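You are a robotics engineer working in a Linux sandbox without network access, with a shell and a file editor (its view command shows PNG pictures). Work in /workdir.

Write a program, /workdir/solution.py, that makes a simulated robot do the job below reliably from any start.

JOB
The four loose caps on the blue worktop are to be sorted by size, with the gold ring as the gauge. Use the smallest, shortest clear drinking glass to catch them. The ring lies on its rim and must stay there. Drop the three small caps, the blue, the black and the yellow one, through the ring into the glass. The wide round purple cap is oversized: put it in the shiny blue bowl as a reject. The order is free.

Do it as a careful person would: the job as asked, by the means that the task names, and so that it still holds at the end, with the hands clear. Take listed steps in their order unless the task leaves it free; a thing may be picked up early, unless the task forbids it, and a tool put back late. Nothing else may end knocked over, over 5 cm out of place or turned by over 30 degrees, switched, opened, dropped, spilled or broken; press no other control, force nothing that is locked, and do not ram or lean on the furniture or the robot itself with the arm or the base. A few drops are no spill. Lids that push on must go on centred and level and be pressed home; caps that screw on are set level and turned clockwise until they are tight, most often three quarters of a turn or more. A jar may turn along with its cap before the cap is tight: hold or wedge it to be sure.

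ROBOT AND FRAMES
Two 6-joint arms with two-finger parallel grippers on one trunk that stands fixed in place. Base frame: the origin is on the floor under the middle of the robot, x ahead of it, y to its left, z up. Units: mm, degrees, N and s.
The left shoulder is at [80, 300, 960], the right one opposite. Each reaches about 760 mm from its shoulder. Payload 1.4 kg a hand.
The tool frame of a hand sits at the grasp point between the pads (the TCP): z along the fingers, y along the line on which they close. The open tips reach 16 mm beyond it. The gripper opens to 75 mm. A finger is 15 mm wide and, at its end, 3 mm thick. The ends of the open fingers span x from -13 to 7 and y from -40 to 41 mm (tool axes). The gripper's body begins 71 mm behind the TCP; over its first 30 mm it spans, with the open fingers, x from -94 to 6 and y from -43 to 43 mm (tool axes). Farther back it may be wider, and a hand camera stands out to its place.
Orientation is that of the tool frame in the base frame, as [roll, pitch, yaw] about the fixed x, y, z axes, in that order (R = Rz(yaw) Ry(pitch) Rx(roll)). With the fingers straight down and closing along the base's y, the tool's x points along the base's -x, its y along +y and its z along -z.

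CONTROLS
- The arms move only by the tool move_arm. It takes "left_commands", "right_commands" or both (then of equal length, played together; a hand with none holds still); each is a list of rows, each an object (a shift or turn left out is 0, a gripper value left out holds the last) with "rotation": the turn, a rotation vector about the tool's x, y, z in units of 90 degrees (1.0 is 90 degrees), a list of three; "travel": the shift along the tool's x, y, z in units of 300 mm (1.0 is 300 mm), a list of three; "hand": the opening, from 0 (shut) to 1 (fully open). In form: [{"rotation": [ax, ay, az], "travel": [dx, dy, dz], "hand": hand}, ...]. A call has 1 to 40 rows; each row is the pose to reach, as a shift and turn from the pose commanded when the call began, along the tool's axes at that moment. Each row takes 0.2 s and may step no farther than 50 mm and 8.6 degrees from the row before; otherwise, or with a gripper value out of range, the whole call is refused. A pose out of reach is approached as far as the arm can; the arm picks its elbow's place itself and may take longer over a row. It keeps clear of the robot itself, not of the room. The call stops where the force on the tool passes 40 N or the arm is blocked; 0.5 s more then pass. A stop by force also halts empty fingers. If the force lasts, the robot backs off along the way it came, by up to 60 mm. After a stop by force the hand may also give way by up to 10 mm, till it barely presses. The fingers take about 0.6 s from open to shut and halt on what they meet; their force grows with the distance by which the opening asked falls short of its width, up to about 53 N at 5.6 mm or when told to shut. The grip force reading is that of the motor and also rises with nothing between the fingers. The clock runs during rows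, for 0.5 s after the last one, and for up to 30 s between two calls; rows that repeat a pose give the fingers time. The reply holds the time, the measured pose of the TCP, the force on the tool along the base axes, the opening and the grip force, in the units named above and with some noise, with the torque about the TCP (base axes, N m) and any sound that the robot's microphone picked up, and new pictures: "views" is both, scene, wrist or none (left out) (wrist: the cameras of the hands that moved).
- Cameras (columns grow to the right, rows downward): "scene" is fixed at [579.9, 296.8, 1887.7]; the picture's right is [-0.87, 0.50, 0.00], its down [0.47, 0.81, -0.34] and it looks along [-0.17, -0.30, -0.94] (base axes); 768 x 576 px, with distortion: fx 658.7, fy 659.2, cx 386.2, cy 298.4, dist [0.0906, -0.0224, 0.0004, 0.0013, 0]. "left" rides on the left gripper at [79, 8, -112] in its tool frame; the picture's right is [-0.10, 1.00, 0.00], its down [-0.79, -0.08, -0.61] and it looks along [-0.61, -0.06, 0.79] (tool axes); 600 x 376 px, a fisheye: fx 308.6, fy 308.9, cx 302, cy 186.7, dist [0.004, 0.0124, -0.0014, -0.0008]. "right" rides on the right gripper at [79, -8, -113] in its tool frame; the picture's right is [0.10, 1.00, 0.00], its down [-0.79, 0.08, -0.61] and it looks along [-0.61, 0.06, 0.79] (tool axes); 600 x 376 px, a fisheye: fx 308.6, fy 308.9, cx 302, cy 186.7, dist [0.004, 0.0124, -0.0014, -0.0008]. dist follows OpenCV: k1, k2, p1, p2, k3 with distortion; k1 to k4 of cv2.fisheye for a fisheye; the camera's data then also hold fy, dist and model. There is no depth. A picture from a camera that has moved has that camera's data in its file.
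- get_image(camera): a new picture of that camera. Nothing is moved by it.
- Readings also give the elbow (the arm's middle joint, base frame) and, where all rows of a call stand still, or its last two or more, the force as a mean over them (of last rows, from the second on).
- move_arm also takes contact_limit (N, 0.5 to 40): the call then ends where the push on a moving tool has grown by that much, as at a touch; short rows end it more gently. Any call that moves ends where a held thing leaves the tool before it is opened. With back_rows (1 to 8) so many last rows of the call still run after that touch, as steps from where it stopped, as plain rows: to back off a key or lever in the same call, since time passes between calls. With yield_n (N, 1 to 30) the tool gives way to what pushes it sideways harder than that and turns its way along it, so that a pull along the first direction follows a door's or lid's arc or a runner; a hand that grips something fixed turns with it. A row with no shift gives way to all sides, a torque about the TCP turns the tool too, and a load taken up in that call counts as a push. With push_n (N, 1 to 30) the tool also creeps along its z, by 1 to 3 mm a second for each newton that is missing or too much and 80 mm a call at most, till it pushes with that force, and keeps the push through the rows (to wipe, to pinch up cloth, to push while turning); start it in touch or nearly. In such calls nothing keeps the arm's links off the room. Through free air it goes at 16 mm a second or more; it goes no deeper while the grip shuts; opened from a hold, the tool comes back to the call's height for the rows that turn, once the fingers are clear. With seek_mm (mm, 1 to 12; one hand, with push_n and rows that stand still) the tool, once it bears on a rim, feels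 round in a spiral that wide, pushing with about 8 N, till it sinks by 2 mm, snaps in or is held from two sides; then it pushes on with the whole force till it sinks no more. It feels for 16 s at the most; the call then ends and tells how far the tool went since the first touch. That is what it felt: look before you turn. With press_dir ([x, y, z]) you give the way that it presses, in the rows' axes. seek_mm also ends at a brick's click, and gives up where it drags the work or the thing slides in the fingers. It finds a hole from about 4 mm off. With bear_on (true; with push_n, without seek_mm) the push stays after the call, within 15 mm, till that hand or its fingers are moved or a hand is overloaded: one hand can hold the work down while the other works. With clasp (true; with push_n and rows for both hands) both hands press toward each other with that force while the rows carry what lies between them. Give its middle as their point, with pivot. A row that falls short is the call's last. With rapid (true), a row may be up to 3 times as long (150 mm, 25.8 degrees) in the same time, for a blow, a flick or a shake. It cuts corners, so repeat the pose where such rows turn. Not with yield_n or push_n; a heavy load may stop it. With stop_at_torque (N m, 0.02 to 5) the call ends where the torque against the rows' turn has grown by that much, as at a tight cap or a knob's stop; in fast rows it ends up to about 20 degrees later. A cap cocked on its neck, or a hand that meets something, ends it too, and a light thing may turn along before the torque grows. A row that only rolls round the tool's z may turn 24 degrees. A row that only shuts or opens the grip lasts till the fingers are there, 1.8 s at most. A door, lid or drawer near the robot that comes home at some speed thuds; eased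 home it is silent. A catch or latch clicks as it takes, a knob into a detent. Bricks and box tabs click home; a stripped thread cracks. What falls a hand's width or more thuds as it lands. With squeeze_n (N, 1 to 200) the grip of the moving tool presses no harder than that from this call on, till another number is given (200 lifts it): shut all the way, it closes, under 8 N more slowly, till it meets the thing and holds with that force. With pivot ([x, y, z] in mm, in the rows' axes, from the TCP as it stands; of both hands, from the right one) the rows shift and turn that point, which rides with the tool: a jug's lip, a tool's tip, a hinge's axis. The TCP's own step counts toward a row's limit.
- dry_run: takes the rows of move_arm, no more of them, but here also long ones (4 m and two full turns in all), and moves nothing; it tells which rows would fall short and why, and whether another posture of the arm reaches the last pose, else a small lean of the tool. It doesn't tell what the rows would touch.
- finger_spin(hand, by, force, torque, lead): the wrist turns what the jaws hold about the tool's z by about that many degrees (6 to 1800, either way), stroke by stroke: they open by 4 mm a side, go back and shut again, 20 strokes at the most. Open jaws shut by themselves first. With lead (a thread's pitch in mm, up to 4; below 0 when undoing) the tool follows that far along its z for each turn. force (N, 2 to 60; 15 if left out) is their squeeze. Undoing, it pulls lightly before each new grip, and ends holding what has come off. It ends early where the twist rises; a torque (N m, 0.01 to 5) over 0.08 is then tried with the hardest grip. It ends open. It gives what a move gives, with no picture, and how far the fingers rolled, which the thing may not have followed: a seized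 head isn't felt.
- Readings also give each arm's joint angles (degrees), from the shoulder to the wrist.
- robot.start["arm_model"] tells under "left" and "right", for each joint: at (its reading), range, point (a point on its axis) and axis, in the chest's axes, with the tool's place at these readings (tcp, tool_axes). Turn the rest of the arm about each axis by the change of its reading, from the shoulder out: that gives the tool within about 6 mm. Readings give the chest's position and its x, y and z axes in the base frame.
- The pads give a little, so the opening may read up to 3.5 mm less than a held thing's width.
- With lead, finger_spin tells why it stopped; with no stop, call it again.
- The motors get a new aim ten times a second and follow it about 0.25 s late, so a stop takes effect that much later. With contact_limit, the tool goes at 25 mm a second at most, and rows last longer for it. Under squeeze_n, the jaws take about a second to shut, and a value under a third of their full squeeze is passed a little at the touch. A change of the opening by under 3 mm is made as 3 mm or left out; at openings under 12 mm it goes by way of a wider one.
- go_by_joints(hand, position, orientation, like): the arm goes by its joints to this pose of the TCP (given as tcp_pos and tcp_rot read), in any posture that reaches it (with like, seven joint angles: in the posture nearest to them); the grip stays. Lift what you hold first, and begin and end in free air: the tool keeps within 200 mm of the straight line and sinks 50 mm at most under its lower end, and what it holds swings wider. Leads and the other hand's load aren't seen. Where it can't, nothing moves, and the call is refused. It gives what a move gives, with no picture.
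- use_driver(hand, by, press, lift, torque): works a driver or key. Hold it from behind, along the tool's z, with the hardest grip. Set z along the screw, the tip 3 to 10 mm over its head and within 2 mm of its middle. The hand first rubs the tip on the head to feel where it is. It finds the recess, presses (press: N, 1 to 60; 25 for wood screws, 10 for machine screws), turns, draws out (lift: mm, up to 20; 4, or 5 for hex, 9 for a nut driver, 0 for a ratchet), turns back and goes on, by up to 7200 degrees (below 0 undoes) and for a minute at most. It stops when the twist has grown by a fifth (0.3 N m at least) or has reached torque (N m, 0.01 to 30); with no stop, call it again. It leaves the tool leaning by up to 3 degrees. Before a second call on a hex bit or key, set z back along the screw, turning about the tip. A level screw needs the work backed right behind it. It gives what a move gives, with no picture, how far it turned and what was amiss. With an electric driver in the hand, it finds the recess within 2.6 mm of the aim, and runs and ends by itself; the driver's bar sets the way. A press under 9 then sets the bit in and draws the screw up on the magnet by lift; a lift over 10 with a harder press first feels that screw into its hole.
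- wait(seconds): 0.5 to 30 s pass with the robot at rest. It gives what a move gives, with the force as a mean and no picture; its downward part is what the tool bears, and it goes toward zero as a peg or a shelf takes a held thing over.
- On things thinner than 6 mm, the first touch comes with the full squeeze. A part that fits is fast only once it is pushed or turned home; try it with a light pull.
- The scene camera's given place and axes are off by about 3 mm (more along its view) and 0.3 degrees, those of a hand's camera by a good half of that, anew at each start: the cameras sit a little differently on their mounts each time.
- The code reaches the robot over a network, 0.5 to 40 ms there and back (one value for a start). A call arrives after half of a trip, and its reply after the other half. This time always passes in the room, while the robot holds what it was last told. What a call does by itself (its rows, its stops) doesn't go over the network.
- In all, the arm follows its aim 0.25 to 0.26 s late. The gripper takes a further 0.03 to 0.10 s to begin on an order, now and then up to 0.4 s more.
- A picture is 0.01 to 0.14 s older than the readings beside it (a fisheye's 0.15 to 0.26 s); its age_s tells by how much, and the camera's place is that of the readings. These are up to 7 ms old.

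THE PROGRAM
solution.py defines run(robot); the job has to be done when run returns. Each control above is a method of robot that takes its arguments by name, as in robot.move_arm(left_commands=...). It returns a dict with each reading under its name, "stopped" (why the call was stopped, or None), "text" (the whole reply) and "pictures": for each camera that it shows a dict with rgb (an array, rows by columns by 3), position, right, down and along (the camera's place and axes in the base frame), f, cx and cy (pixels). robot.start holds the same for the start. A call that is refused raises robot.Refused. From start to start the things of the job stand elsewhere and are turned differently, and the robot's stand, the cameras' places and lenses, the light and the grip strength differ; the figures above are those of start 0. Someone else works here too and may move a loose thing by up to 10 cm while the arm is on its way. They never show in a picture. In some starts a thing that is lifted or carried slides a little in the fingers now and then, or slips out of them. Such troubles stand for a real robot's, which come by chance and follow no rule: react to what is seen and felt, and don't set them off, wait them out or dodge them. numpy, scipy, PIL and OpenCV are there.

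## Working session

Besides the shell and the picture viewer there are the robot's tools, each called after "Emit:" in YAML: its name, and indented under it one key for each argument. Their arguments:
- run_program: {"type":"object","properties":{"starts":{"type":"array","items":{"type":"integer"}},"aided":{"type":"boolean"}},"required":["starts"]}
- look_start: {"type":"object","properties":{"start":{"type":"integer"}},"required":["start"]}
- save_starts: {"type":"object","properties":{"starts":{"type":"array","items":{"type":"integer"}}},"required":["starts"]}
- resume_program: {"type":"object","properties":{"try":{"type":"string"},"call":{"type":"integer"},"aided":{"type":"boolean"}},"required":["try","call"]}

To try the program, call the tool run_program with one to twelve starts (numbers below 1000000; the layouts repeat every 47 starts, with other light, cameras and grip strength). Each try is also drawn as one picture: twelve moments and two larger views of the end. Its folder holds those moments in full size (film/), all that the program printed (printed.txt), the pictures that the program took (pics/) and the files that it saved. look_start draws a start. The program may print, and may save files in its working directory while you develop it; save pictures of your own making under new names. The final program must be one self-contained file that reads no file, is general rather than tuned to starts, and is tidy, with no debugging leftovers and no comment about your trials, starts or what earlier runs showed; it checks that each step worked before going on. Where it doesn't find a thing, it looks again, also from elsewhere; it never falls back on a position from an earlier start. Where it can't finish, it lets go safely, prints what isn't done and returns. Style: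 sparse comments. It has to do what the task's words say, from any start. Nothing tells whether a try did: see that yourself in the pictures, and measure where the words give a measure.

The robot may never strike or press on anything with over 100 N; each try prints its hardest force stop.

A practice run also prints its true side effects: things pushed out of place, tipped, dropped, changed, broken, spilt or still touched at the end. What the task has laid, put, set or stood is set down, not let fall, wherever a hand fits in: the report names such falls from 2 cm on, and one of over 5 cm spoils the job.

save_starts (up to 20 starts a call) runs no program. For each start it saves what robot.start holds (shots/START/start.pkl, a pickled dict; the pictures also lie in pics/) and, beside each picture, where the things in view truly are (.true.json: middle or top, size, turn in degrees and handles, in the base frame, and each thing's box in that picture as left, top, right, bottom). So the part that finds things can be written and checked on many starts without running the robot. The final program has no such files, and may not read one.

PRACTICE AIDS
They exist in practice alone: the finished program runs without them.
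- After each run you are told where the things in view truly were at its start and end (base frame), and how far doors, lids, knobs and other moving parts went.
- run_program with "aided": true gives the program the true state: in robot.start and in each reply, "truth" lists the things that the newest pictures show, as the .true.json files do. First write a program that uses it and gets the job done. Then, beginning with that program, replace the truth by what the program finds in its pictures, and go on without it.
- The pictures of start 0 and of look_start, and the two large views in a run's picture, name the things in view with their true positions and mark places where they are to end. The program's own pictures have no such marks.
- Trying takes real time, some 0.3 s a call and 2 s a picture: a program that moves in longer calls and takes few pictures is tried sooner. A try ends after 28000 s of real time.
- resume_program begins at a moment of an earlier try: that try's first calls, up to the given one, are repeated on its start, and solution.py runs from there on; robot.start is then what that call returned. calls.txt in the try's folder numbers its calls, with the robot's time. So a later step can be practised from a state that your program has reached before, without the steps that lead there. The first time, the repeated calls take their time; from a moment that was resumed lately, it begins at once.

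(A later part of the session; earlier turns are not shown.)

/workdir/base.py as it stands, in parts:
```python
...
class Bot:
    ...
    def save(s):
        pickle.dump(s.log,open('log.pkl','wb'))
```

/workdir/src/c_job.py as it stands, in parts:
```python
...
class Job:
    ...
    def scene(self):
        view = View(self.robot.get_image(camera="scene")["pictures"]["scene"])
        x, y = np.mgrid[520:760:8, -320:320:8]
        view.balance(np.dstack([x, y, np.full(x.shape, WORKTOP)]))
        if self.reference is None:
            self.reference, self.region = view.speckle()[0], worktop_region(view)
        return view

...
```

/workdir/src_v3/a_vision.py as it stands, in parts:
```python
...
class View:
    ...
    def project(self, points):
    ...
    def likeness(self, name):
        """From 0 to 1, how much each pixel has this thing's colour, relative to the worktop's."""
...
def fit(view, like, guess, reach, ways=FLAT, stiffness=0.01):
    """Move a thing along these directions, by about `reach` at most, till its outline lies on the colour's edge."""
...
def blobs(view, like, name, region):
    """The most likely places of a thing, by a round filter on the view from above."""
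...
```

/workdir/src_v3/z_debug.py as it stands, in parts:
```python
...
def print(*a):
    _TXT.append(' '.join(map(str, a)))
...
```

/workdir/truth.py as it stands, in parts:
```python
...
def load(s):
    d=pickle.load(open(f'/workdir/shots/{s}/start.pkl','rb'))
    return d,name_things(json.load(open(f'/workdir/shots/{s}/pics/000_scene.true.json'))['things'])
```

Emit:
run_program:
  starts: [2390,2371,2358,2389,2391,2393,2394,2396,2359,2380,2387,2395]
  aided: false

```text
start 2390: the program ran to its end; ended at 195 s after 107 calls; force stops 0; side effects: none; picture: runs/025_start2390/film.png
truly, at the start (base frame, mm): lid middle [590.0, -90.0, 923.0], turned -180.0 degrees; glass top [475.0, -30.0, 921.0], turned -116.0 degrees; lid middle [510.0, -100.0, 923.0], turned -180.0 degrees; lid middle [540.0, -170.0, 923.0], turned -180.0 degrees; lid middle [500.0, 140.0, 934.0], turned -180.0 degrees; breakfast bowl top [574.0, 273.0, 920.0], turned -113.0 degrees; jar ring middle [476.0, -30.0, 1012.0], turned -116.0 degrees; cereal bowl middle [574.0, 273.0, 942.0], turned -113.0 degrees; jar gripper middle [570.0, -402.0, 927.0], turned -120.0 degrees; tall tumbler middle [600.0, -300.0, 994.0], turned -180.0 degrees; cross screwdriver middle [500.0, -560.0, 929.0], turned -96.0 degrees; drinking glass middle [476.0, -30.0, 959.0], turned -116.0 degrees; blue leaflet middle [630.0, 478.0, 914.0], its own corners [[800.0, 541.0, 914.0], [460.0, 540.0, 914.0], [460.0, 416.0, 914.0], [800.0, 416.0, 914.0]], 100% lying open; narrow drawer middle [663.0, -411.0, 764.0], slid to 0.0 (shut 0.0, open 354.0); stapler arm middle [686.0, 475.0, 957.0], turned to -0.0 degrees (shut 0.0, open 6.0); snack box middle [730.0, -292.0, 934.0], turned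 180.0 degrees
truly, at the end (base frame, mm): lid middle [476.0, -29.0, 948.0], turned -174.0 degrees; glass top [475.0, -30.0, 921.0], turned -116.0 degrees; lid middle [487.0, -23.0, 966.0], turned 158.0 degrees; lid middle [474.0, -30.0, 930.0], turned -163.0 degrees; lid middle [578.0, 271.0, 940.0], turned -157.0 degrees; breakfast bowl top [574.0, 273.0, 920.0], turned -113.0 degrees; jar ring middle [476.0, -30.0, 1012.0], turned -116.0 degrees; tall tumbler middle [600.0, -300.0, 994.0], turned -180.0 degrees; cereal bowl middle [574.0, 273.0, 942.0], turned -113.0 degrees; jar gripper middle [570.0, -402.0, 927.0], turned -120.0 degrees; cross screwdriver middle [500.0, -560.0, 929.0], turned -96.0 degrees; drinking glass middle [476.0, -30.0, 959.0], turned -116.0 degrees; blue leaflet middle [630.0, 478.0, 914.0], its own corners [[800.0, 541.0, 914.0], [460.0, 540.0, 914.0], [460.0, 416.0, 914.0], [800.0, 416.0, 914.0]], 100% lying open; air fryer heat dial middle [686.0, -444.0, 1189.0], turned to 0.0 degrees (shut 0.0, open 270.0); stapler arm middle [686.0, 475.0, 957.0], turned to -0.0 degrees (shut 0.0, open 6.0); air fryer timer dial middle [686.0, -512.0, 1189.0], turned to 0.0 degrees (shut 0.0, open 270.0)
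truly, parts that move: narrow drawer slides from 0 (shut) to 354 (open) mm: 0 at the start, 0 to 0 on the way, 0 at the end; stapler arm turns from 0 (shut) to 6 (open) degrees: -0 at the start, -0 to -0 on the way, -0 at the end; coffee maker filter lid turns from 0 (shut) to 95 (open) degrees: -0 at the start, -0 to -0 on the way, -0 at the end; air fryer heat dial turns from 0 (shut) to 270 (open) degrees: 0 at the start, 0 to 0 on the way, 0 at the end; air fryer timer dial turns from 0 (shut) to 270 (open) degrees: 0 at the start, 0 to 0 on the way, 0 at the end; wide drawer slides from 0 (shut) to 354 (open) mm: 0 at the start, 0 to 0 on the way, 0 at the end; air fryer basket slides from 0 (shut) to 180 (open) mm: 0 at the start, 0 to 0 on the way, 0 at the end; coffee maker pod lid turns from 0 (shut) to 95 (open) degrees: -0 at the start, -0 to -0 on the way, -0 at the end
All four caps are sorted.

start 2371: the program ran to its end; ended at 184 s after 107 calls; force stops 0; side effects: none; picture: runs/025_start2371/film.png
truly, at the start (base frame, mm): lid middle [640.0, -90.0, 923.0], turned -180.0 degrees; glass top [548.0, -30.0, 921.0], turned -10.0 degrees; lid middle [560.0, -100.0, 923.0], turned -180.0 degrees; lid middle [590.0, -170.0, 923.0], turned -180.0 degrees; lid middle [550.0, 140.0, 934.0], turned -180.0 degrees; breakfast bowl top [694.0, 185.0, 920.0], turned 89.0 degrees; jar ring middle [548.0, -30.0, 1012.0], turned -11.0 degrees; jar gripper middle [620.0, -402.0, 927.0], turned -120.0 degrees; tall tumbler middle [650.0, -300.0, 994.0], turned -180.0 degrees; cross screwdriver middle [550.0, -560.0, 929.0], turned -96.0 degrees; drinking glass middle [548.0, -30.0, 959.0], turned -10.0 degrees; cereal bowl middle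 [694.0, 185.0, 942.0], turned 89.0 degrees; blue leaflet middle [680.0, 478.0, 914.0], its own corners [[850.0, 541.0, 914.0], [510.0, 540.0, 914.0], [510.0, 416.0, 914.0], [850.0, 416.0, 914.0]], 100% lying open; narrow drawer middle [713.0, -411.0, 764.0], slid to 0.0 (shut 0.0, open 354.0); snack box middle [780.0, -292.0, 934.0], turned 180.0 degrees; stapler arm middle [736.0, 475.0, 957.0], turned to -0.0 degrees (shut 0.0, open 6.0)
truly, at the end (base frame, mm): lid middle [547.0, -30.0, 948.0], turned 173.0 degrees; glass top [548.0, -30.0, 921.0], turned -10.0 degrees; lid middle [549.0, -30.0, 966.0], turned 139.0 degrees; lid middle [546.0, -31.0, 930.0], turned -165.0 degrees; lid middle [694.0, 187.0, 940.0], turned -172.0 degrees; breakfast bowl top [693.0, 185.0, 920.0], turned 88.0 degrees; jar ring middle [548.0, -30.0, 1012.0], turned -11.0 degrees; jar gripper middle [620.0, -402.0, 927.0], turned -120.0 degrees; tall tumbler middle [650.0, -300.0, 994.0], turned -180.0 degrees; cross screwdriver middle [550.0, -560.0, 929.0], turned -96.0 degrees; drinking glass middle [548.0, -30.0, 959.0], turned -10.0 degrees; cereal bowl middle [693.0, 185.0, 942.0], turned 88.0 degrees; blue leaflet middle [680.0, 478.0, 914.0], its own corners [[850.0, 541.0, 914.0], [510.0, 540.0, 914.0], [510.0, 416.0, 914.0], [850.0, 416.0, 914.0]], 100% lying open
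truly, parts that move: narrow drawer slides from 0 (shut) to 354 (open) mm: 0 at the start, 0 to 0 on the way, 0 at the end; stapler arm turns from 0 (shut) to 6 (open) degrees: -0 at the start, -0 to -0 on the way, -0 at the end; wide drawer slides from 0 (shut) to 354 (open) mm: 0 at the start, 0 to 0 on the way, 0 at the end; coffee maker pod lid turns from 0 (shut) to 95 (open) degrees: -0 at the start, -0 to -0 on the way, -0 at the end; coffee maker filter lid turns from 0 (shut) to 95 (open) degrees: -0 at the start, -0 to -0 on the way, -0 at the end; air fryer basket slides from 0 (shut) to 180 (open) mm: 0 at the start, 0 to 0 on the way, 0 at the end; air fryer heat dial turns from 0 (shut) to 270 (open) degrees: 0 at the start, 0 to 0 on the way, 0 at the end; air fryer timer dial turns from 0 (shut) to 270 (open) degrees: 0 at the start, 0 to 0 on the way, 0 at the end
All four caps are sorted.

start 2358: the program ran to its end; ended at 193 s after 104 calls; force stops 0; side effects: none; picture: runs/025_start2358/film.png
truly, at the start (base frame, mm): lid middle [590.0, -190.0, 923.0], turned -180.0 degrees; glass top [509.0, -123.0, 921.0], turned -177.0 degrees; lid middle [510.0, -200.0, 923.0], turned -180.0 degrees; lid middle [540.0, -270.0, 923.0], turned -180.0 degrees; lid middle [500.0, 40.0, 934.0], turned -180.0 degrees; breakfast bowl top [528.0, 179.0, 920.0], turned 79.0 degrees; jar ring middle [509.0, -123.0, 1012.0], turned -177.0 degrees; cereal bowl middle [528.0, 179.0, 942.0], turned 79.0 degrees; drinking glass middle [509.0, -123.0, 959.0], turned -177.0 degrees; tall tumbler middle [600.0, -400.0, 994.0], turned -180.0 degrees; jar gripper middle [570.0, -502.0, 927.0], turned -120.0 degrees; blue leaflet middle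 [630.0, 378.0, 914.0], its own corners [[800.0, 441.0, 914.0], [460.0, 440.0, 914.0], [460.0, 316.0, 914.0], [800.0, 316.0, 914.0]], 100% lying open; stapler arm middle [686.0, 375.0, 957.0], turned to -0.0 degrees (shut 0.0, open 6.0); cross screwdriver middle [500.0, -660.0, 929.0], turned -96.0 degrees; wide drawer middle [661.0, -119.0, 761.0], slid to 0.0 (shut 0.0, open 354.0); stapler middle [700.0, 375.0, 935.0], turned -90.0 degrees
truly, at the end (base frame, mm): lid middle [508.0, -123.0, 948.0], turned 158.0 degrees; glass top [509.0, -123.0, 921.0], turned -176.0 degrees; lid middle [510.0, -123.0, 966.0], turned 157.0 degrees; lid middle [509.0, -123.0, 930.0], turned -162.0 degrees; lid middle [527.0, 177.0, 940.0], turned -172.0 degrees; breakfast bowl top [528.0, 179.0, 920.0], turned 79.0 degrees; jar ring middle [509.0, -123.0, 1012.0], turned -177.0 degrees; cereal bowl middle [528.0, 179.0, 942.0], turned 79.0 degrees; tall tumbler middle [600.0, -400.0, 994.0], turned -180.0 degrees; drinking glass middle [509.0, -123.0, 959.0], turned -176.0 degrees; jar gripper middle [570.0, -502.0, 927.0], turned -120.0 degrees; blue leaflet middle [630.0, 378.0, 914.0], its own corners [[800.0, 441.0, 914.0], [460.0, 440.0, 914.0], [460.0, 316.0, 914.0], [800.0, 316.0, 914.0]], 100% lying open; cross screwdriver middle [500.0, -660.0, 929.0], turned -96.0 degrees; stapler arm middle [686.0, 375.0, 957.0], turned to -0.0 degrees (shut 0.0, open 6.0); air fryer heat dial middle [686.0, -544.0, 1189.0], turned to 0.0 degrees (shut 0.0, open 270.0)
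truly, parts that move: stapler arm turns from 0 (shut) to 6 (open) degrees: -0 at the start, -0 to -0 on the way, -0 at the end; wide drawer slides from 0 (shut) to 354 (open) mm: 0 at the start, 0 to 0 on the way, 0 at the end; narrow drawer slides from 0 (shut) to 354 (open) mm: 0 at the start, 0 to 0 on the way, 0 at the end; coffee maker pod lid turns from 0 (shut) to 95 (open) degrees: -0 at the start, -0 to -0 on the way, -0 at the end; air fryer heat dial turns from 0 (shut) to 270 (open) degrees: 0 at the start, 0 to 0 on the way, 0 at the end; coffee maker filter lid turns from 0 (shut) to 95 (open) degrees: -0 at the start, -0 to -0 on the way, -0 at the end
All four caps are sorted.

start 2389: the program ran to its end; ended at 179 s after 108 calls; force stops 0; side effects: none; picture: runs/025_start2389/film.png
truly, at the start (base frame, mm): lid middle [640.0, -140.0, 923.0], turned -180.0 degrees; glass top [635.0, -34.0, 921.0], turned 114.0 degrees; lid middle [560.0, -150.0, 923.0], turned -180.0 degrees; lid middle [590.0, -220.0, 923.0], turned -180.0 degrees; lid middle [550.0, 90.0, 934.0], turned -180.0 degrees; breakfast bowl top [610.0, 233.0, 920.0], turned 164.0 degrees; jar ring middle [635.0, -34.0, 1012.0], turned 114.0 degrees; cereal bowl middle [610.0, 233.0, 942.0], turned 164.0 degrees; jar gripper middle [620.0, -452.0, 927.0], turned -120.0 degrees; tall tumbler middle [650.0, -350.0, 994.0], turned -180.0 degrees; blue leaflet middle [680.0, 428.0, 914.0], its own corners [[850.0, 491.0, 914.0], [510.0, 490.0, 914.0], [510.0, 366.0, 914.0], [850.0, 366.0, 914.0]], 100% lying open; cross screwdriver middle [550.0, -610.0, 929.0], turned -96.0 degrees; drinking glass middle [635.0, -34.0, 959.0], turned 114.0 degrees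; stapler arm middle [736.0, 425.0, 957.0], turned to -0.0 degrees (shut 0.0, open 6.0); narrow drawer middle [713.0, -461.0, 764.0], slid to 0.0 (shut 0.0, open 354.0); snack box middle [780.0, -342.0, 934.0], turned 180.0 degrees
truly, at the end (base frame, mm): lid middle [641.0, -32.0, 948.0], turned -168.0 degrees; glass top [635.0, -34.0, 921.0], turned 114.0 degrees; lid middle [636.0, -41.0, 966.0], turned -151.0 degrees; lid middle [610.0, 232.0, 940.0], turned -164.0 degrees; breakfast bowl top [610.0, 233.0, 920.0], turned 164.0 degrees; jar ring middle [635.0, -34.0, 1012.0], turned 114.0 degrees; cereal bowl middle [610.0, 233.0, 942.0], turned 164.0 degrees; tall tumbler middle [650.0, -350.0, 994.0], turned -180.0 degrees; jar gripper middle [620.0, -452.0, 927.0], turned -120.0 degrees; cross screwdriver middle [550.0, -610.0, 929.0], turned -96.0 degrees; blue leaflet middle [680.0, 428.0, 914.0], its own corners [[850.0, 491.0, 914.0], [510.0, 490.0, 914.0], [510.0, 366.0, 914.0], [850.0, 366.0, 914.0]], 100% lying open
truly, parts that move: stapler arm turns from 0 (shut) to 6 (open) degrees: -0 at the start, -0 to -0 on the way, -0 at the end; narrow drawer slides from 0 (shut) to 354 (open) mm: 0 at the start, 0 to 0 on the way, 0 at the end; wide drawer slides from 0 (shut) to 354 (open) mm: 0 at the start, 0 to 0 on the way, 0 at the end; coffee maker pod lid turns from 0 (shut) to 95 (open) degrees: -0 at the start, -0 to -0 on the way, -0 at the end; coffee maker filter lid turns from 0 (shut) to 95 (open) degrees: -0 at the start, -0 to -0 on the way, -0 at the end; air fryer heat dial turns from 0 (shut) to 270 (open) degrees: 0 at the start, 0 to 0 on the way, 0 at the end
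All four caps are sorted.

start 2391: the program ran to its end; ended at 182 s after 104 calls; force stops 0; side effects: none; picture: runs/025_start2391/film.png
truly, at the start (base frame, mm): lid middle [590.0, -140.0, 923.0], turned -180.0 degrees; glass top [550.0, -24.0, 921.0], turned -153.0 degrees; lid middle [510.0, -150.0, 923.0], turned -180.0 degrees; lid middle [540.0, -220.0, 923.0], turned -180.0 degrees; lid middle [500.0, 90.0, 934.0], turned -180.0 degrees; breakfast bowl top [637.0, 134.0, 920.0], turned 4.0 degrees; jar ring middle [550.0, -24.0, 1012.0], turned -153.0 degrees; jar gripper middle [570.0, -452.0, 927.0], turned -120.0 degrees; tall tumbler middle [600.0, -350.0, 994.0], turned -180.0 degrees; blue leaflet middle [630.0, 428.0, 914.0], its own corners [[800.0, 491.0, 914.0], [460.0, 490.0, 914.0], [460.0, 366.0, 914.0], [800.0, 366.0, 914.0]], 100% lying open; cross screwdriver middle [500.0, -610.0, 929.0], turned -96.0 degrees; drinking glass middle [550.0, -24.0, 959.0], turned -153.0 degrees; cereal bowl middle [637.0, 134.0, 942.0], turned 4.0 degrees; stapler arm middle [686.0, 425.0, 957.0], turned to -0.0 degrees (shut 0.0, open 6.0); narrow drawer middle [663.0, -461.0, 764.0], slid to 0.0 (shut 0.0, open 354.0); snack box middle [730.0, -342.0, 934.0], turned 180.0 degrees
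truly, at the end (base frame, mm): lid middle [551.0, -26.0, 948.0], turned -168.0 degrees; glass top [550.0, -24.0, 921.0], turned -153.0 degrees; lid middle [550.0, -27.0, 966.0], turned -170.0 degrees; lid middle [551.0, -27.0, 930.0], turned -159.0 degrees; lid middle [636.0, 134.0, 940.0], turned -170.0 degrees; breakfast bowl top [637.0, 134.0, 920.0], turned 4.0 degrees; jar ring middle [550.0, -24.0, 1012.0], turned -153.0 degrees; tall tumbler middle [600.0, -350.0, 994.0], turned -180.0 degrees; jar gripper middle [570.0, -452.0, 927.0], turned -120.0 degrees; cross screwdriver middle [500.0, -610.0, 929.0], turned -96.0 degrees; blue leaflet middle [630.0, 428.0, 914.0], its own corners [[800.0, 491.0, 914.0], [460.0, 490.0, 914.0], [460.0, 366.0, 914.0], [800.0, 366.0, 914.0]], 100% lying open; cereal bowl middle [637.0, 134.0, 942.0], turned 4.0 degrees; drinking glass middle [550.0, -24.0, 959.0], turned -153.0 degrees; stapler arm middle [686.0, 425.0, 957.0], turned to -0.0 degrees (shut 0.0, open 6.0); air fryer heat dial middle [686.0, -494.0, 1189.0], turned to 0.0 degrees (shut 0.0, open 270.0)
truly, parts that move: stapler arm turns from 0 (shut) to 6 (open) degrees: -0 at the start, -0 to -0 on the way, -0 at the end; narrow drawer slides from 0 (shut) to 354 (open) mm: 0 at the start, 0 to 0 on the way, 0 at the end; wide drawer slides from 0 (shut) to 354 (open) mm: 0 at the start, 0 to 0 on the way, 0 at the end; coffee maker pod lid turns from 0 (shut) to 95 (open) degrees: -0 at the start, -0 to -0 on the way, -0 at the end; air fryer heat dial turns from 0 (shut) to 270 (open) degrees: 0 at the start, 0 to 0 on the way, 0 at the end; coffee maker filter lid turns from 0 (shut) to 95 (open) degrees: -0 at the start, -0 to -0 on the way, -0 at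 the end
All four caps are sorted.

start 2393: the program ran to its end; ended at 178 s after 105 calls; force stops 0; side effects: none; picture: runs/025_start2393/film.png
truly, at the start (base frame, mm): lid middle [640.0, -140.0, 923.0], turned -180.0 degrees; glass top [547.0, -20.0, 921.0], turned -148.0 degrees; lid middle [560.0, -150.0, 923.0], turned -180.0 degrees; lid middle [590.0, -220.0, 923.0], turned -180.0 degrees; lid middle [550.0, 90.0, 934.0], turned -180.0 degrees; breakfast bowl top [626.0, 228.0, 920.0], turned 89.0 degrees; jar ring middle [547.0, -20.0, 1012.0], turned -148.0 degrees; cereal bowl middle [626.0, 228.0, 942.0], turned 89.0 degrees; jar gripper middle [620.0, -452.0, 927.0], turned -120.0 degrees; tall tumbler middle [650.0, -350.0, 994.0], turned -180.0 degrees; blue leaflet middle [680.0, 428.0, 914.0], its own corners [[850.0, 491.0, 914.0], [510.0, 490.0, 914.0], [510.0, 366.0, 914.0], [850.0, 366.0, 914.0]], 100% lying open; drinking glass middle [548.0, -20.0, 959.0], turned -148.0 degrees; cross screwdriver middle [550.0, -610.0, 929.0], turned -96.0 degrees; stapler arm middle [736.0, 425.0, 957.0], turned to -0.0 degrees (shut 0.0, open 6.0); narrow drawer middle [713.0, -461.0, 764.0], slid to 0.0 (shut 0.0, open 354.0); snack box middle [780.0, -342.0, 934.0], turned 180.0 degrees
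truly, at the end (base frame, mm): lid middle [555.0, -23.0, 948.0], turned -159.0 degrees; glass top [547.0, -20.0, 921.0], turned -148.0 degrees; lid middle [554.0, -29.0, 966.0], turned -154.0 degrees; lid middle [549.0, -19.0, 930.0], turned -159.0 degrees; lid middle [624.0, 230.0, 940.0], turned -164.0 degrees; breakfast bowl top [626.0, 228.0, 920.0], turned 89.0 degrees; jar ring middle [547.0, -20.0, 1012.0], turned -148.0 degrees; tall tumbler middle [650.0, -350.0, 994.0], turned -180.0 degrees; jar gripper middle [620.0, -452.0, 927.0], turned -120.0 degrees; cereal bowl middle [626.0, 228.0, 942.0], turned 89.0 degrees; cross screwdriver middle [550.0, -610.0, 929.0], turned -96.0 degrees; drinking glass middle [548.0, -20.0, 959.0], turned -148.0 degrees; blue leaflet middle [680.0, 428.0, 914.0], its own corners [[850.0, 491.0, 914.0], [510.0, 490.0, 914.0], [510.0, 366.0, 914.0], [850.0, 366.0, 914.0]], 100% lying open
truly, parts that move: stapler arm turns from 0 (shut) to 6 (open) degrees: -0 at the start, -0 to -0 on the way, -0 at the end; narrow drawer slides from 0 (shut) to 354 (open) mm: 0 at the start, 0 to 0 on the way, 0 at the end; wide drawer slides from 0 (shut) to 354 (open) mm: 0 at the start, 0 to 0 on the way, 0 at the end; coffee maker pod lid turns from 0 (shut) to 95 (open) degrees: -0 at the start, -0 to -0 on the way, -0 at the end; coffee maker filter lid turns from 0 (shut) to 95 (open) degrees: -0 at the start, -0 to -0 on the way, -0 at the end; air fryer heat dial turns from 0 (shut) to 270 (open) degrees: 0 at the start, 0 to 0 on the way, 0 at the end
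All four caps are sorted.

start 2394: the program ran to its end; ended at 176 s after 104 calls; force stops 0; side effects: none; picture: runs/025_start2394/film.png
truly, at the start (base frame, mm): lid middle [640.0, -140.0, 923.0], turned -180.0 degrees; glass top [589.0, -46.0, 921.0], turned 158.0 degrees; lid middle [560.0, -150.0, 923.0], turned -180.0 degrees; lid middle [590.0, -220.0, 923.0], turned -180.0 degrees; lid middle [550.0, 90.0, 934.0], turned -180.0 degrees; breakfast bowl top [672.0, 148.0, 920.0], turned -102.0 degrees; jar ring middle [589.0, -46.0, 1012.0], turned 158.0 degrees; jar gripper middle [620.0, -452.0, 927.0], turned -120.0 degrees; tall tumbler middle [650.0, -350.0, 994.0], turned -180.0 degrees; blue leaflet middle [680.0, 428.0, 914.0], its own corners [[850.0, 491.0, 914.0], [510.0, 490.0, 914.0], [510.0, 366.0, 914.0], [850.0, 366.0, 914.0]], 100% lying open; cereal bowl middle [672.0, 148.0, 942.0], turned -102.0 degrees; drinking glass middle [589.0, -46.0, 959.0], turned 158.0 degrees; cross screwdriver middle [550.0, -610.0, 929.0], turned -96.0 degrees; stapler arm middle [736.0, 425.0, 957.0], turned to -0.0 degrees (shut 0.0, open 6.0); narrow drawer middle [713.0, -461.0, 764.0], slid to 0.0 (shut 0.0, open 354.0); snack box middle [780.0, -342.0, 934.0], turned 180.0 degrees
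truly, at the end (base frame, mm): lid middle [599.0, -41.0, 948.0], turned 171.0 degrees; glass top [589.0, -46.0, 921.0], turned 158.0 degrees; lid middle [575.0, -53.0, 952.0], turned 75.0 degrees; lid middle [595.0, -45.0, 930.0], turned -164.0 degrees; lid middle [671.0, 148.0, 940.0], turned -171.0 degrees; breakfast bowl top [672.0, 148.0, 920.0], turned -102.0 degrees; jar ring middle [589.0, -46.0, 1012.0], turned 158.0 degrees; tall tumbler middle [650.0, -350.0, 994.0], turned -180.0 degrees; jar gripper middle [620.0, -452.0, 927.0], turned -120.0 degrees; cross screwdriver middle [550.0, -610.0, 929.0], turned -96.0 degrees; drinking glass middle [589.0, -46.0, 959.0], turned 158.0 degrees; blue leaflet middle [680.0, 428.0, 914.0], its own corners [[850.0, 491.0, 914.0], [510.0, 490.0, 914.0], [510.0, 366.0, 914.0], [850.0, 366.0, 914.0]], 100% lying open; cereal bowl middle [672.0, 148.0, 942.0], turned -102.0 degrees
truly, parts that move: stapler arm turns from 0 (shut) to 6 (open) degrees: -0 at the start, -0 to -0 on the way, -0 at the end; narrow drawer slides from 0 (shut) to 354 (open) mm: 0 at the start, 0 to 0 on the way, 0 at the end; wide drawer slides from 0 (shut) to 354 (open) mm: 0 at the start, 0 to 0 on the way, 0 at the end; coffee maker pod lid turns from 0 (shut) to 95 (open) degrees: -0 at the start, -0 to -0 on the way, -0 at the end; coffee maker filter lid turns from 0 (shut) to 95 (open) degrees: -0 at the start, -0 to -0 on the way, -0 at the end; air fryer heat dial turns from 0 (shut) to 270 (open) degrees: 0 at the start, 0 to 0 on the way, 0 at the end
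All four caps are sorted.

start 2396: the program ran to its end; ended at 180 s after 104 calls; force stops 0; side effects: none; picture: runs/025_start2396/film.png
truly, at the start (base frame, mm): lid middle [640.0, -90.0, 923.0], turned -180.0 degrees; glass top [533.0, -16.0, 921.0], turned -123.0 degrees; lid middle [560.0, -100.0, 923.0], turned -180.0 degrees; lid middle [590.0, -170.0, 923.0], turned -180.0 degrees; lid middle [550.0, 140.0, 934.0], turned -180.0 degrees; breakfast bowl top [688.0, 215.0, 920.0], turned -173.0 degrees; jar ring middle [533.0, -16.0, 1012.0], turned -123.0 degrees; jar gripper middle [620.0, -402.0, 927.0], turned -120.0 degrees; tall tumbler middle [650.0, -300.0, 994.0], turned -180.0 degrees; cross screwdriver middle [550.0, -560.0, 929.0], turned -96.0 degrees; cereal bowl middle [688.0, 215.0, 942.0], turned -173.0 degrees; drinking glass middle [533.0, -16.0, 959.0], turned -123.0 degrees; blue leaflet middle [680.0, 478.0, 914.0], its own corners [[850.0, 541.0, 914.0], [510.0, 540.0, 914.0], [510.0, 416.0, 914.0], [850.0, 416.0, 914.0]], 100% lying open; narrow drawer middle [713.0, -411.0, 764.0], slid to 0.0 (shut 0.0, open 354.0); snack box middle [780.0, -292.0, 934.0], turned 180.0 degrees; stapler arm middle [736.0, 475.0, 957.0], turned to -0.0 degrees (shut 0.0, open 6.0)
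truly, at the end (base frame, mm): lid middle [531.0, -17.0, 948.0], turned -169.0 degrees; glass top [533.0, -16.0, 921.0], turned -123.0 degrees; lid middle [535.0, -17.0, 966.0], turned 175.0 degrees; lid middle [532.0, -19.0, 930.0], turned -163.0 degrees; lid middle [695.0, 216.0, 940.0], turned -166.0 degrees; breakfast bowl top [688.0, 215.0, 920.0], turned -173.0 degrees; jar ring middle [533.0, -16.0, 1012.0], turned -123.0 degrees; tall tumbler middle [650.0, -300.0, 994.0], turned -180.0 degrees; jar gripper middle [620.0, -402.0, 927.0], turned -120.0 degrees; cross screwdriver middle [550.0, -560.0, 929.0], turned -96.0 degrees; drinking glass middle [533.0, -16.0, 959.0], turned -123.0 degrees; cereal bowl middle [688.0, 215.0, 942.0], turned -173.0 degrees; blue leaflet middle [680.0, 478.0, 914.0], its own corners [[850.0, 541.0, 914.0], [510.0, 540.0, 914.0], [510.0, 416.0, 914.0], [850.0, 416.0, 914.0]], 100% lying open
truly, parts that move: narrow drawer slides from 0 (shut) to 354 (open) mm: 0 at the start, 0 to 0 on the way, 0 at the end; stapler arm turns from 0 (shut) to 6 (open) degrees: -0 at the start, -0 to -0 on the way, -0 at the end; wide drawer slides from 0 (shut) to 354 (open) mm: 0 at the start, 0 to 0 on the way, 0 at the end; coffee maker pod lid turns from 0 (shut) to 95 (open) degrees: -0 at the start, -0 to -0 on the way, -0 at the end; coffee maker filter lid turns from 0 (shut) to 95 (open) degrees: -0 at the start, -0 to -0 on the way, -0 at the end; air fryer heat dial turns from 0 (shut) to 270 (open) degrees: 0 at the start, 0 to 0 on the way, 0 at the end; air fryer timer dial turns from 0 (shut) to 270 (open) degrees: 0 at the start, 0 to 0 on the way, 0 at the end
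All four caps are sorted.

start 2359: the program ran to its end; ended at 173 s after 104 calls; force stops 0; side effects: none; picture: runs/025_start2359/film.png
truly, at the start (base frame, mm): lid middle [640.0, -190.0, 923.0], turned -180.0 degrees; glass top [660.0, 46.0, 921.0], turned 41.0 degrees; lid middle [560.0, -200.0, 923.0], turned -180.0 degrees; lid middle [590.0, -270.0, 923.0], turned -180.0 degrees; lid middle [550.0, 40.0, 934.0], turned -180.0 degrees; breakfast bowl top [577.0, 211.0, 920.0], turned -178.0 degrees; jar ring middle [660.0, 46.0, 1012.0], turned 41.0 degrees; cereal bowl middle [577.0, 211.0, 942.0], turned -178.0 degrees; tall tumbler middle [650.0, -400.0, 994.0], turned -180.0 degrees; blue leaflet middle [680.0, 378.0, 914.0], its own corners [[850.0, 441.0, 914.0], [510.0, 440.0, 914.0], [510.0, 316.0, 914.0], [850.0, 316.0, 914.0]], 100% lying open; jar gripper middle [620.0, -502.0, 927.0], turned -120.0 degrees; stapler arm middle [736.0, 375.0, 957.0], turned to -0.0 degrees (shut 0.0, open 6.0); drinking glass middle [660.0, 46.0, 959.0], turned 41.0 degrees; stapler middle [750.0, 375.0, 935.0], turned -90.0 degrees; cross screwdriver middle [550.0, -660.0, 929.0], turned -96.0 degrees; wide drawer middle [711.0, -119.0, 761.0], slid to 0.0 (shut 0.0, open 354.0)
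truly, at the end (base frame, mm): lid middle [672.0, 48.0, 948.0], turned -158.0 degrees; glass top [660.0, 46.0, 921.0], turned 41.0 degrees; lid middle [647.0, 42.0, 953.0], turned -70.0 degrees; lid middle [657.0, 46.0, 930.0], turned -157.0 degrees; lid middle [576.0, 211.0, 940.0], turned -162.0 degrees; breakfast bowl top [577.0, 211.0, 920.0], turned -178.0 degrees; jar ring middle [660.0, 46.0, 1012.0], turned 41.0 degrees; cereal bowl middle [577.0, 211.0, 942.0], turned -178.0 degrees; tall tumbler middle [650.0, -400.0, 994.0], turned -180.0 degrees; jar gripper middle [620.0, -502.0, 927.0], turned -120.0 degrees; blue leaflet middle [680.0, 378.0, 914.0], its own corners [[850.0, 441.0, 914.0], [510.0, 440.0, 914.0], [510.0, 316.0, 914.0], [850.0, 316.0, 914.0]], 100% lying open; cross screwdriver middle [550.0, -660.0, 929.0], turned -96.0 degrees
truly, parts that move: stapler arm turns from 0 (shut) to 6 (open) degrees: -0 at the start, -0 to -0 on the way, -0 at the end; wide drawer slides from 0 (shut) to 354 (open) mm: 0 at the start, 0 to 0 on the way, 0 at the end; narrow drawer slides from 0 (shut) to 354 (open) mm: 0 at the start, 0 to 0 on the way, 0 at the end; coffee maker pod lid turns from 0 (shut) to 95 (open) degrees: -0 at the start, -0 to -0 on the way, -0 at the end; air fryer heat dial turns from 0 (shut) to 270 (open) degrees: 0 at the start, 0 to 0 on the way, 0 at the end; coffee maker filter lid turns from 0 (shut) to 95 (open) degrees: -0 at the start, -0 to -0 on the way, -0 at the end
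All four caps are sorted.

start 2380: the program ran to its end; ended at 177 s after 108 calls; force stops 0; side effects: none; picture: runs/025_start2380/film.png
truly, at the start (base frame, mm): lid middle [690.0, -190.0, 923.0], turned -180.0 degrees; glass top [634.0, -99.0, 921.0], turned -102.0 degrees; lid middle [610.0, -200.0, 923.0], turned -180.0 degrees; lid middle [640.0, -270.0, 923.0], turned -180.0 degrees; lid middle [600.0, 40.0, 934.0], turned -180.0 degrees; breakfast bowl top [761.0, 97.0, 920.0], turned 69.0 degrees; jar ring middle [634.0, -99.0, 1012.0], turned -102.0 degrees; drinking glass middle [634.0, -99.0, 959.0], turned -102.0 degrees; tall tumbler middle [700.0, -400.0, 994.0], turned -180.0 degrees; jar gripper middle [670.0, -502.0, 927.0], turned -120.0 degrees; blue leaflet middle [730.0, 378.0, 914.0], its own corners [[900.0, 441.0, 914.0], [560.0, 440.0, 914.0], [560.0, 316.0, 914.0], [900.0, 316.0, 914.0]], 100% lying open; cross screwdriver middle [600.0, -660.0, 929.0], turned -96.0 degrees; stapler arm middle [786.0, 375.0, 957.0], turned to -0.0 degrees (shut 0.0, open 6.0); cereal bowl middle [761.0, 97.0, 942.0], turned 69.0 degrees; wide drawer middle [761.0, -119.0, 761.0], slid to 0.0 (shut 0.0, open 354.0); stapler middle [800.0, 375.0, 935.0], turned -90.0 degrees
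truly, at the end (base frame, mm): lid middle [643.0, -95.0, 948.0], turned -177.0 degrees; glass top [634.0, -99.0, 921.0], turned -102.0 degrees; lid middle [649.0, -98.0, 966.0], turned -161.0 degrees; lid middle [638.0, -97.0, 930.0], turned -163.0 degrees; lid middle [760.0, 97.0, 940.0], turned -178.0 degrees; breakfast bowl top [761.0, 97.0, 920.0], turned 69.0 degrees; jar ring middle [634.0, -99.0, 1012.0], turned -102.0 degrees; tall tumbler middle [700.0, -400.0, 994.0], turned -180.0 degrees; drinking glass middle [634.0, -99.0, 959.0], turned -102.0 degrees; jar gripper middle [670.0, -502.0, 927.0], turned -120.0 degrees
truly, parts that move: stapler arm turns from 0 (shut) to 6 (open) degrees: -0 at the start, -0 to -0 on the way, -0 at the end; wide drawer slides from 0 (shut) to 354 (open) mm: 0 at the start, 0 to 0 on the way, 0 at the end; narrow drawer slides from 0 (shut) to 354 (open) mm: 0 at the start, 0 to 0 on the way, 0 at the end; coffee maker pod lid turns from 0 (shut) to 95 (open) degrees: -0 at the start, -0 to -0 on the way, -0 at the end; air fryer heat dial turns from 0 (shut) to 270 (open) degrees: 0 at the start, 0 to 0 on the way, 0 at the end; coffee maker filter lid turns from 0 (shut) to 95 (open) degrees: -0 at the start, -0 to -0 on the way, -0 at the end
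All four caps are sorted.

start 2387: the program ran to its end; ended at 190 s after 105 calls; force stops 0; side effects: none; picture: runs/025_start2387/film.png
truly, at the start (base frame, mm): lid middle [590.0, -190.0, 923.0], turned -180.0 degrees; glass top [537.0, -73.0, 921.0], turned 19.0 degrees; lid middle [510.0, -200.0, 923.0], turned -180.0 degrees; lid middle [540.0, -270.0, 923.0], turned -180.0 degrees; lid middle [500.0, 40.0, 934.0], turned -180.0 degrees; breakfast bowl top [523.0, 154.0, 920.0], turned -1.0 degrees; jar ring middle [537.0, -73.0, 1012.0], turned 19.0 degrees; cereal bowl middle [523.0, 154.0, 942.0], turned -1.0 degrees; tall tumbler middle [600.0, -400.0, 994.0], turned -180.0 degrees; drinking glass middle [537.0, -73.0, 959.0], turned 19.0 degrees; blue leaflet middle [630.0, 378.0, 914.0], its own corners [[800.0, 441.0, 914.0], [460.0, 440.0, 914.0], [460.0, 316.0, 914.0], [800.0, 316.0, 914.0]], 100% lying open; jar gripper middle [570.0, -502.0, 927.0], turned -120.0 degrees; stapler arm middle [686.0, 375.0, 957.0], turned to -0.0 degrees (shut 0.0, open 6.0); cross screwdriver middle [500.0, -660.0, 929.0], turned -96.0 degrees; wide drawer middle [661.0, -119.0, 761.0], slid to 0.0 (shut 0.0, open 354.0); stapler middle [700.0, 375.0, 935.0], turned -90.0 degrees
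truly, at the end (base frame, mm): lid middle [537.0, -77.0, 948.0], turned -166.0 degrees; glass top [537.0, -73.0, 921.0], turned 19.0 degrees; lid middle [537.0, -78.0, 966.0], turned -167.0 degrees; lid middle [537.0, -75.0, 930.0], turned -158.0 degrees; lid middle [523.0, 154.0, 940.0], turned 137.0 degrees; breakfast bowl top [523.0, 154.0, 920.0], turned -1.0 degrees; jar ring middle [537.0, -73.0, 1012.0], turned 19.0 degrees; tall tumbler middle [600.0, -400.0, 994.0], turned -180.0 degrees; cereal bowl middle [523.0, 154.0, 942.0], turned -1.0 degrees; jar gripper middle [570.0, -502.0, 927.0], turned -120.0 degrees; drinking glass middle [537.0, -73.0, 959.0], turned 19.0 degrees; blue leaflet middle [630.0, 378.0, 914.0], its own corners [[800.0, 441.0, 914.0], [460.0, 440.0, 914.0], [460.0, 316.0, 914.0], [800.0, 316.0, 914.0]], 100% lying open; cross screwdriver middle [500.0, -660.0, 929.0], turned -96.0 degrees; stapler arm middle [686.0, 375.0, 957.0], turned to -0.0 degrees (shut 0.0, open 6.0); air fryer heat dial middle [686.0, -544.0, 1189.0], turned to 0.0 degrees (shut 0.0, open 270.0)
truly, parts that move: stapler arm turns from 0 (shut) to 6 (open) degrees: -0 at the start, -0 to -0 on the way, -0 at the end; wide drawer slides from 0 (shut) to 354 (open) mm: 0 at the start, 0 to 0 on the way, 0 at the end; narrow drawer slides from 0 (shut) to 354 (open) mm: 0 at the start, 0 to 0 on the way, 0 at the end; coffee maker pod lid turns from 0 (shut) to 95 (open) degrees: -0 at the start, -0 to -0 on the way, -0 at the end; air fryer heat dial turns from 0 (shut) to 270 (open) degrees: 0 at the start, 0 to 0 on the way, 0 at the end; coffee maker filter lid turns from 0 (shut) to 95 (open) degrees: -0 at the start, -0 to -0 on the way, -0 at the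 end
All four caps are sorted.

start 2395: the program ran to its end; ended at 182 s after 102 calls; force stops 0; side effects: none; picture: runs/025_start2395/film.png
truly, at the start (base frame, mm): lid middle [640.0, -140.0, 923.0], turned -180.0 degrees; glass top [516.0, -7.0, 921.0], turned 175.0 degrees; lid middle [560.0, -150.0, 923.0], turned -180.0 degrees; lid middle [590.0, -220.0, 923.0], turned -180.0 degrees; lid middle [550.0, 90.0, 934.0], turned -180.0 degrees; breakfast bowl top [580.0, 210.0, 920.0], turned 88.0 degrees; jar ring middle [516.0, -7.0, 1012.0], turned 175.0 degrees; cereal bowl middle [580.0, 210.0, 942.0], turned 88.0 degrees; jar gripper middle [620.0, -452.0, 927.0], turned -120.0 degrees; tall tumbler middle [650.0, -350.0, 994.0], turned -180.0 degrees; blue leaflet middle [680.0, 428.0, 914.0], its own corners [[850.0, 491.0, 914.0], [510.0, 490.0, 914.0], [510.0, 366.0, 914.0], [850.0, 366.0, 914.0]], 100% lying open; drinking glass middle [516.0, -7.0, 959.0], turned 175.0 degrees; cross screwdriver middle [550.0, -610.0, 929.0], turned -96.0 degrees; stapler arm middle [736.0, 425.0, 957.0], turned to -0.0 degrees (shut 0.0, open 6.0); narrow drawer middle [713.0, -461.0, 764.0], slid to 0.0 (shut 0.0, open 354.0); snack box middle [780.0, -342.0, 934.0], turned 180.0 degrees
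truly, at the end (base frame, mm): lid middle [514.0, -6.0, 948.0], turned -162.0 degrees; glass top [516.0, -7.0, 921.0], turned 175.0 degrees; lid middle [516.0, -7.0, 966.0], turned -163.0 degrees; lid middle [514.0, -7.0, 930.0], turned -156.0 degrees; lid middle [584.0, 209.0, 940.0], turned 171.0 degrees; breakfast bowl top [580.0, 210.0, 920.0], turned 88.0 degrees; jar ring middle [516.0, -7.0, 1012.0], turned 175.0 degrees; cereal bowl middle [580.0, 210.0, 942.0], turned 88.0 degrees; tall tumbler middle [650.0, -350.0, 994.0], turned -180.0 degrees; jar gripper middle [620.0, -452.0, 927.0], turned -120.0 degrees; drinking glass middle [516.0, -7.0, 959.0], turned 175.0 degrees; cross screwdriver middle [550.0, -610.0, 929.0], turned -96.0 degrees; blue leaflet middle [680.0, 428.0, 914.0], its own corners [[850.0, 491.0, 914.0], [510.0, 490.0, 914.0], [510.0, 366.0, 914.0], [850.0, 366.0, 914.0]], 100% lying open
truly, parts that move: stapler arm turns from 0 (shut) to 6 (open) degrees: -0 at the start, -0 to -0 on the way, -0 at the end; narrow drawer slides from 0 (shut) to 354 (open) mm: 0 at the start, 0 to 0 on the way, 0 at the end; wide drawer slides from 0 (shut) to 354 (open) mm: 0 at the start, 0 to 0 on the way, 0 at the end; coffee maker pod lid turns from 0 (shut) to 95 (open) degrees: -0 at the start, -0 to -0 on the way, -0 at the end; coffee maker filter lid turns from 0 (shut) to 95 (open) degrees: -0 at the start, -0 to -0 on the way, -0 at the end; air fryer heat dial turns from 0 (shut) to 270 (open) degrees: 0 at the start, 0 to 0 on the way, 0 at the end
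All four caps are sorted.
```

```bash
cd /workdir && python3 summ.py 025; cp solution.py sol_025.py
```

```text
025_start2358 p11 held blue [1.8 0.7 3.4] s0.64; p12 held blue [1.8 0.7 3.6] s0.63
025_start2359 p4 unlocated@74; p5 unlocated@74; p11 unlocated@73; p12 unlocated@75; p18 unlocated@74; p19 unlocated@74
025_start2389 p4 held yellow [-0.   0.   3.3] s0.44; p5 held yellow [-0.6 -0.3  3.3] s0.50; p11 held blue [0.3 0.2 4.3] s0.52; p12 held blue [0.3 0.2 4. ] s0.54
025_start2390 p0s no yellow; p26 held purple [-1.5  0.1 -4.5] s0.42
025_start2396 p18 held black [0.6 0.4 4.2] s0.43
false bowl [0.45 0.58 0.71] | fit black [0.85 0.9 0.95] | fit blue [0.99 1.  1. ] | fit bowl [0.66 0.81 0.9 ] | fit purple [0.99 1.  1. ] | fit ring [0.58 0.9 0.98] | fit yellow [0.96 0.98 1. ] | held black [0.32 0.54 0.73] | held blue [0.26 0.54 0.64] | held purple [0.42 0.76 0.96] | held yellow [0.29 0.48 0.59] | inside black [0.63 1.15 1.51] | inside blue [0.56 0.95 1.06] | inside purple [0.68 1.29 1.56] | inside yellow [0.76 0.87 0.96] | n [ 115.  518.5 1132. ] | scene black [0.86 0.94 1. ] | scene blue [0.98 1.  1. ] | scene bowl [0.77 0.85 0.95] | scene purple [0.97 1.  1. ] | scene ring [0.93 1.  1. ] | scene yellow [0.85 1.  1. ] | settle xy [0.  0.86 1.97] | settle z [-6.4 0.6 4.8] | wrist black [0.91 0.97 0.99] | wrist blue [1. 1. 1.] | wrist bowl [0.85 0.91 0.98] | wrist purple [1. 1. 1.] | wrist ring [0.75 0.9 0.97] | wrist yellow [0.98 1.  1. ]
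```

View /workdir/runs/025_start2389/film.png

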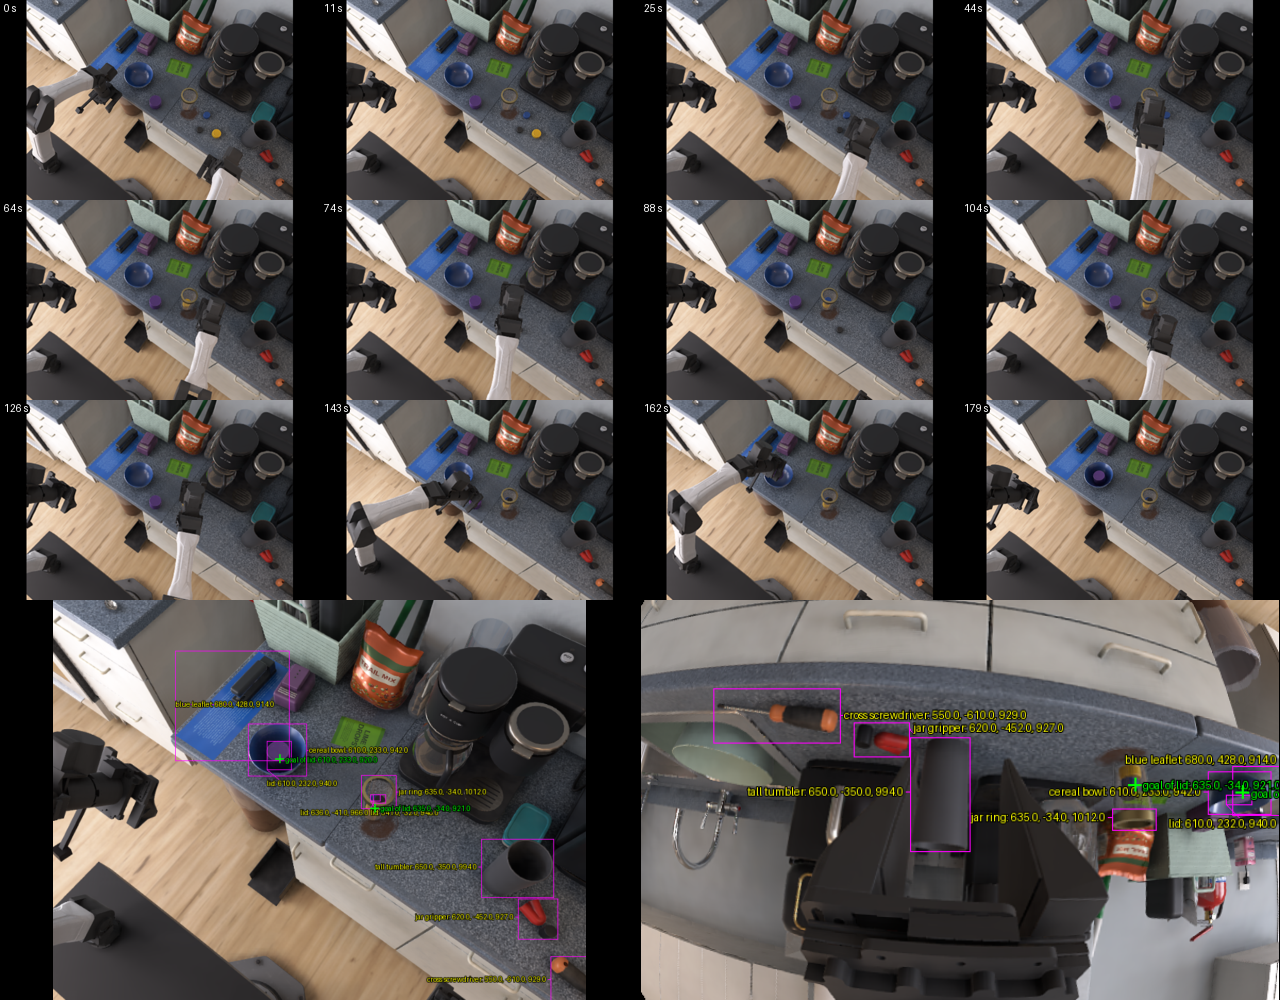

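```bash
cd /workdir && grep -B4 -A2 "settled \[.* -[4-9]\.[0-9]\]" runs/025*/log.txt | grep -v "pic\|aside" | cut -c10-130 | tail -40; echo; tail -22 runs/025_start2371/log.txt | cut -c1-130; cat > t_s4.py <<'E'
exec(open('src/a_vision.py').read()+open('src/b_plan.py').read()+open('src/c_job.py').read())
import pickle
from truth import load
from PIL import Image
np.set_printoptions(precision=2,suppress=True,linewidth=200)
class Rb:
    def get_image(s,camera): return {'pictures':{'scene':P}}
P=pickle.load(open('runs/025_start2390/log.pkl','rb'))['pics'][0]
d,o=load(40); rb=Rb(); rb.start=d; job=Job(rb); v=job.scene(); k='yellow'; like=v.likeness(k)
for b in blobs(v,like,k,job.region): print(b.centre, fit(v,like,b,7).score)
c=v.project(o[k].astype(float)).round().astype(int); print(P['rgb'][c[1],c[0]], (v.log-v.white)[c[1],c[0]], v.white)
Image.fromarray(np.hstack([P['rgb'],np.dstack([like*255]*3).astype(np.uint8)])).save('v/a.png')
E
python3 t_s4.py
```

```text
start2371/log.txt-  detect blue [635.  -82.5 923. ] s=1.00 [ 0.2 -0.3  0. ]
start2371/log.txt-  grasp blue (44, 29, 17)
start2371/log.txt-  fit blue [-0.6 -0.3  0. ] s=1.00
start2371/log.txt:  settled [ 1.3 -0.1 -4.4] call 37
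start2371/log.txt-  settled [-1.1 -0.3 -1.6] call 43
start2371/log.txt-  closed 31.0 21.2

start2371/log.txt-  plan (53, 41, array([0. , 0. , 3.1]))
start2371/log.txt-  fit bowl [-0.1 -0.2  0. ] s=0.73
start2371/log.txt-  fit purple [ 0.9 -0.1  0.5] s=0.66
start2371/log.txt:  settled [-0.8  0.2 -5.2] call 98
start2371/log.txt-  settled [ 1.4  0.6 -1.8] call 100

start2389/log.txt-  plan (62, 20, array([ 0. , -0. , 39.7]))
start2389/log.txt-  fit ring [ 0.   0.1 -0.2] s=0.70
start2389/log.txt-  fit black [0.9 0.4 0.2] s=0.69
start2389/log.txt:  settled [-0.   0.  -6.4] call 73
start2389/log.txt-  fit ring [ 0.1  0.1 -0.2] s=0.70

pic 21 call 81 scene
  grasp purple (44, 80, 55)
pic 22 call 83 left  n=1073 off [-4.7  8.6 -2.6] at [ 411.  198. 1094.] tilt 25 w 75.0
  detect purple [544.5 147.3 934. ] s=1.00 [-0.1  0.6  0. ]
  grasp purple (44, 80, 55)
pic 23 call 85 left  n=662 off [-2.9  9.  -5.9] at [521. 156. 997.] tilt 43 w 75.0
  fit purple [-0.1 -0.2  0. ] s=1.00
  settled [-0.9  0.5  0. ] call 87
  settled [ 0.1 -0.6  1. ] call 89
  closed 57.2 23.5
pic 24 call 94 left  n=534 off [-4.7  6.6 -5. ] at [ 568.  208. 1079.] tilt 42 w 57.2
  detect bowl [686.8 192.6 942. ] s=0.94 [-1.5  1.9  0. ]
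  plan (53, 41, array([0. , 0. , 3.1]))
pic 25 call 96 left  n=280 off [-3.8  5.8 -6.7] at [ 668.  192. 1016.] tilt 53 w 57.2
  fit bowl [-0.1 -0.2  0. ] s=0.73
  fit purple [ 0.9 -0.1  0.5] s=0.66
  settled [-0.8  0.2 -5.2] call 98
  settled [ 1.4  0.6 -1.8] call 100
pic 26 call 104 left  n=816 off [-4.7  8.4 -4.9] at [ 527.  223. 1092.] tilt 36 w 70.1
  inside purple 0.99
pic 27 call 107 scene
All four caps are sorted.
[ 536. -172.  923.] 0.45729201101650363
[254 233 106] [ 0.66  0.57 -0.22] [4.91 4.91 4.96]
```

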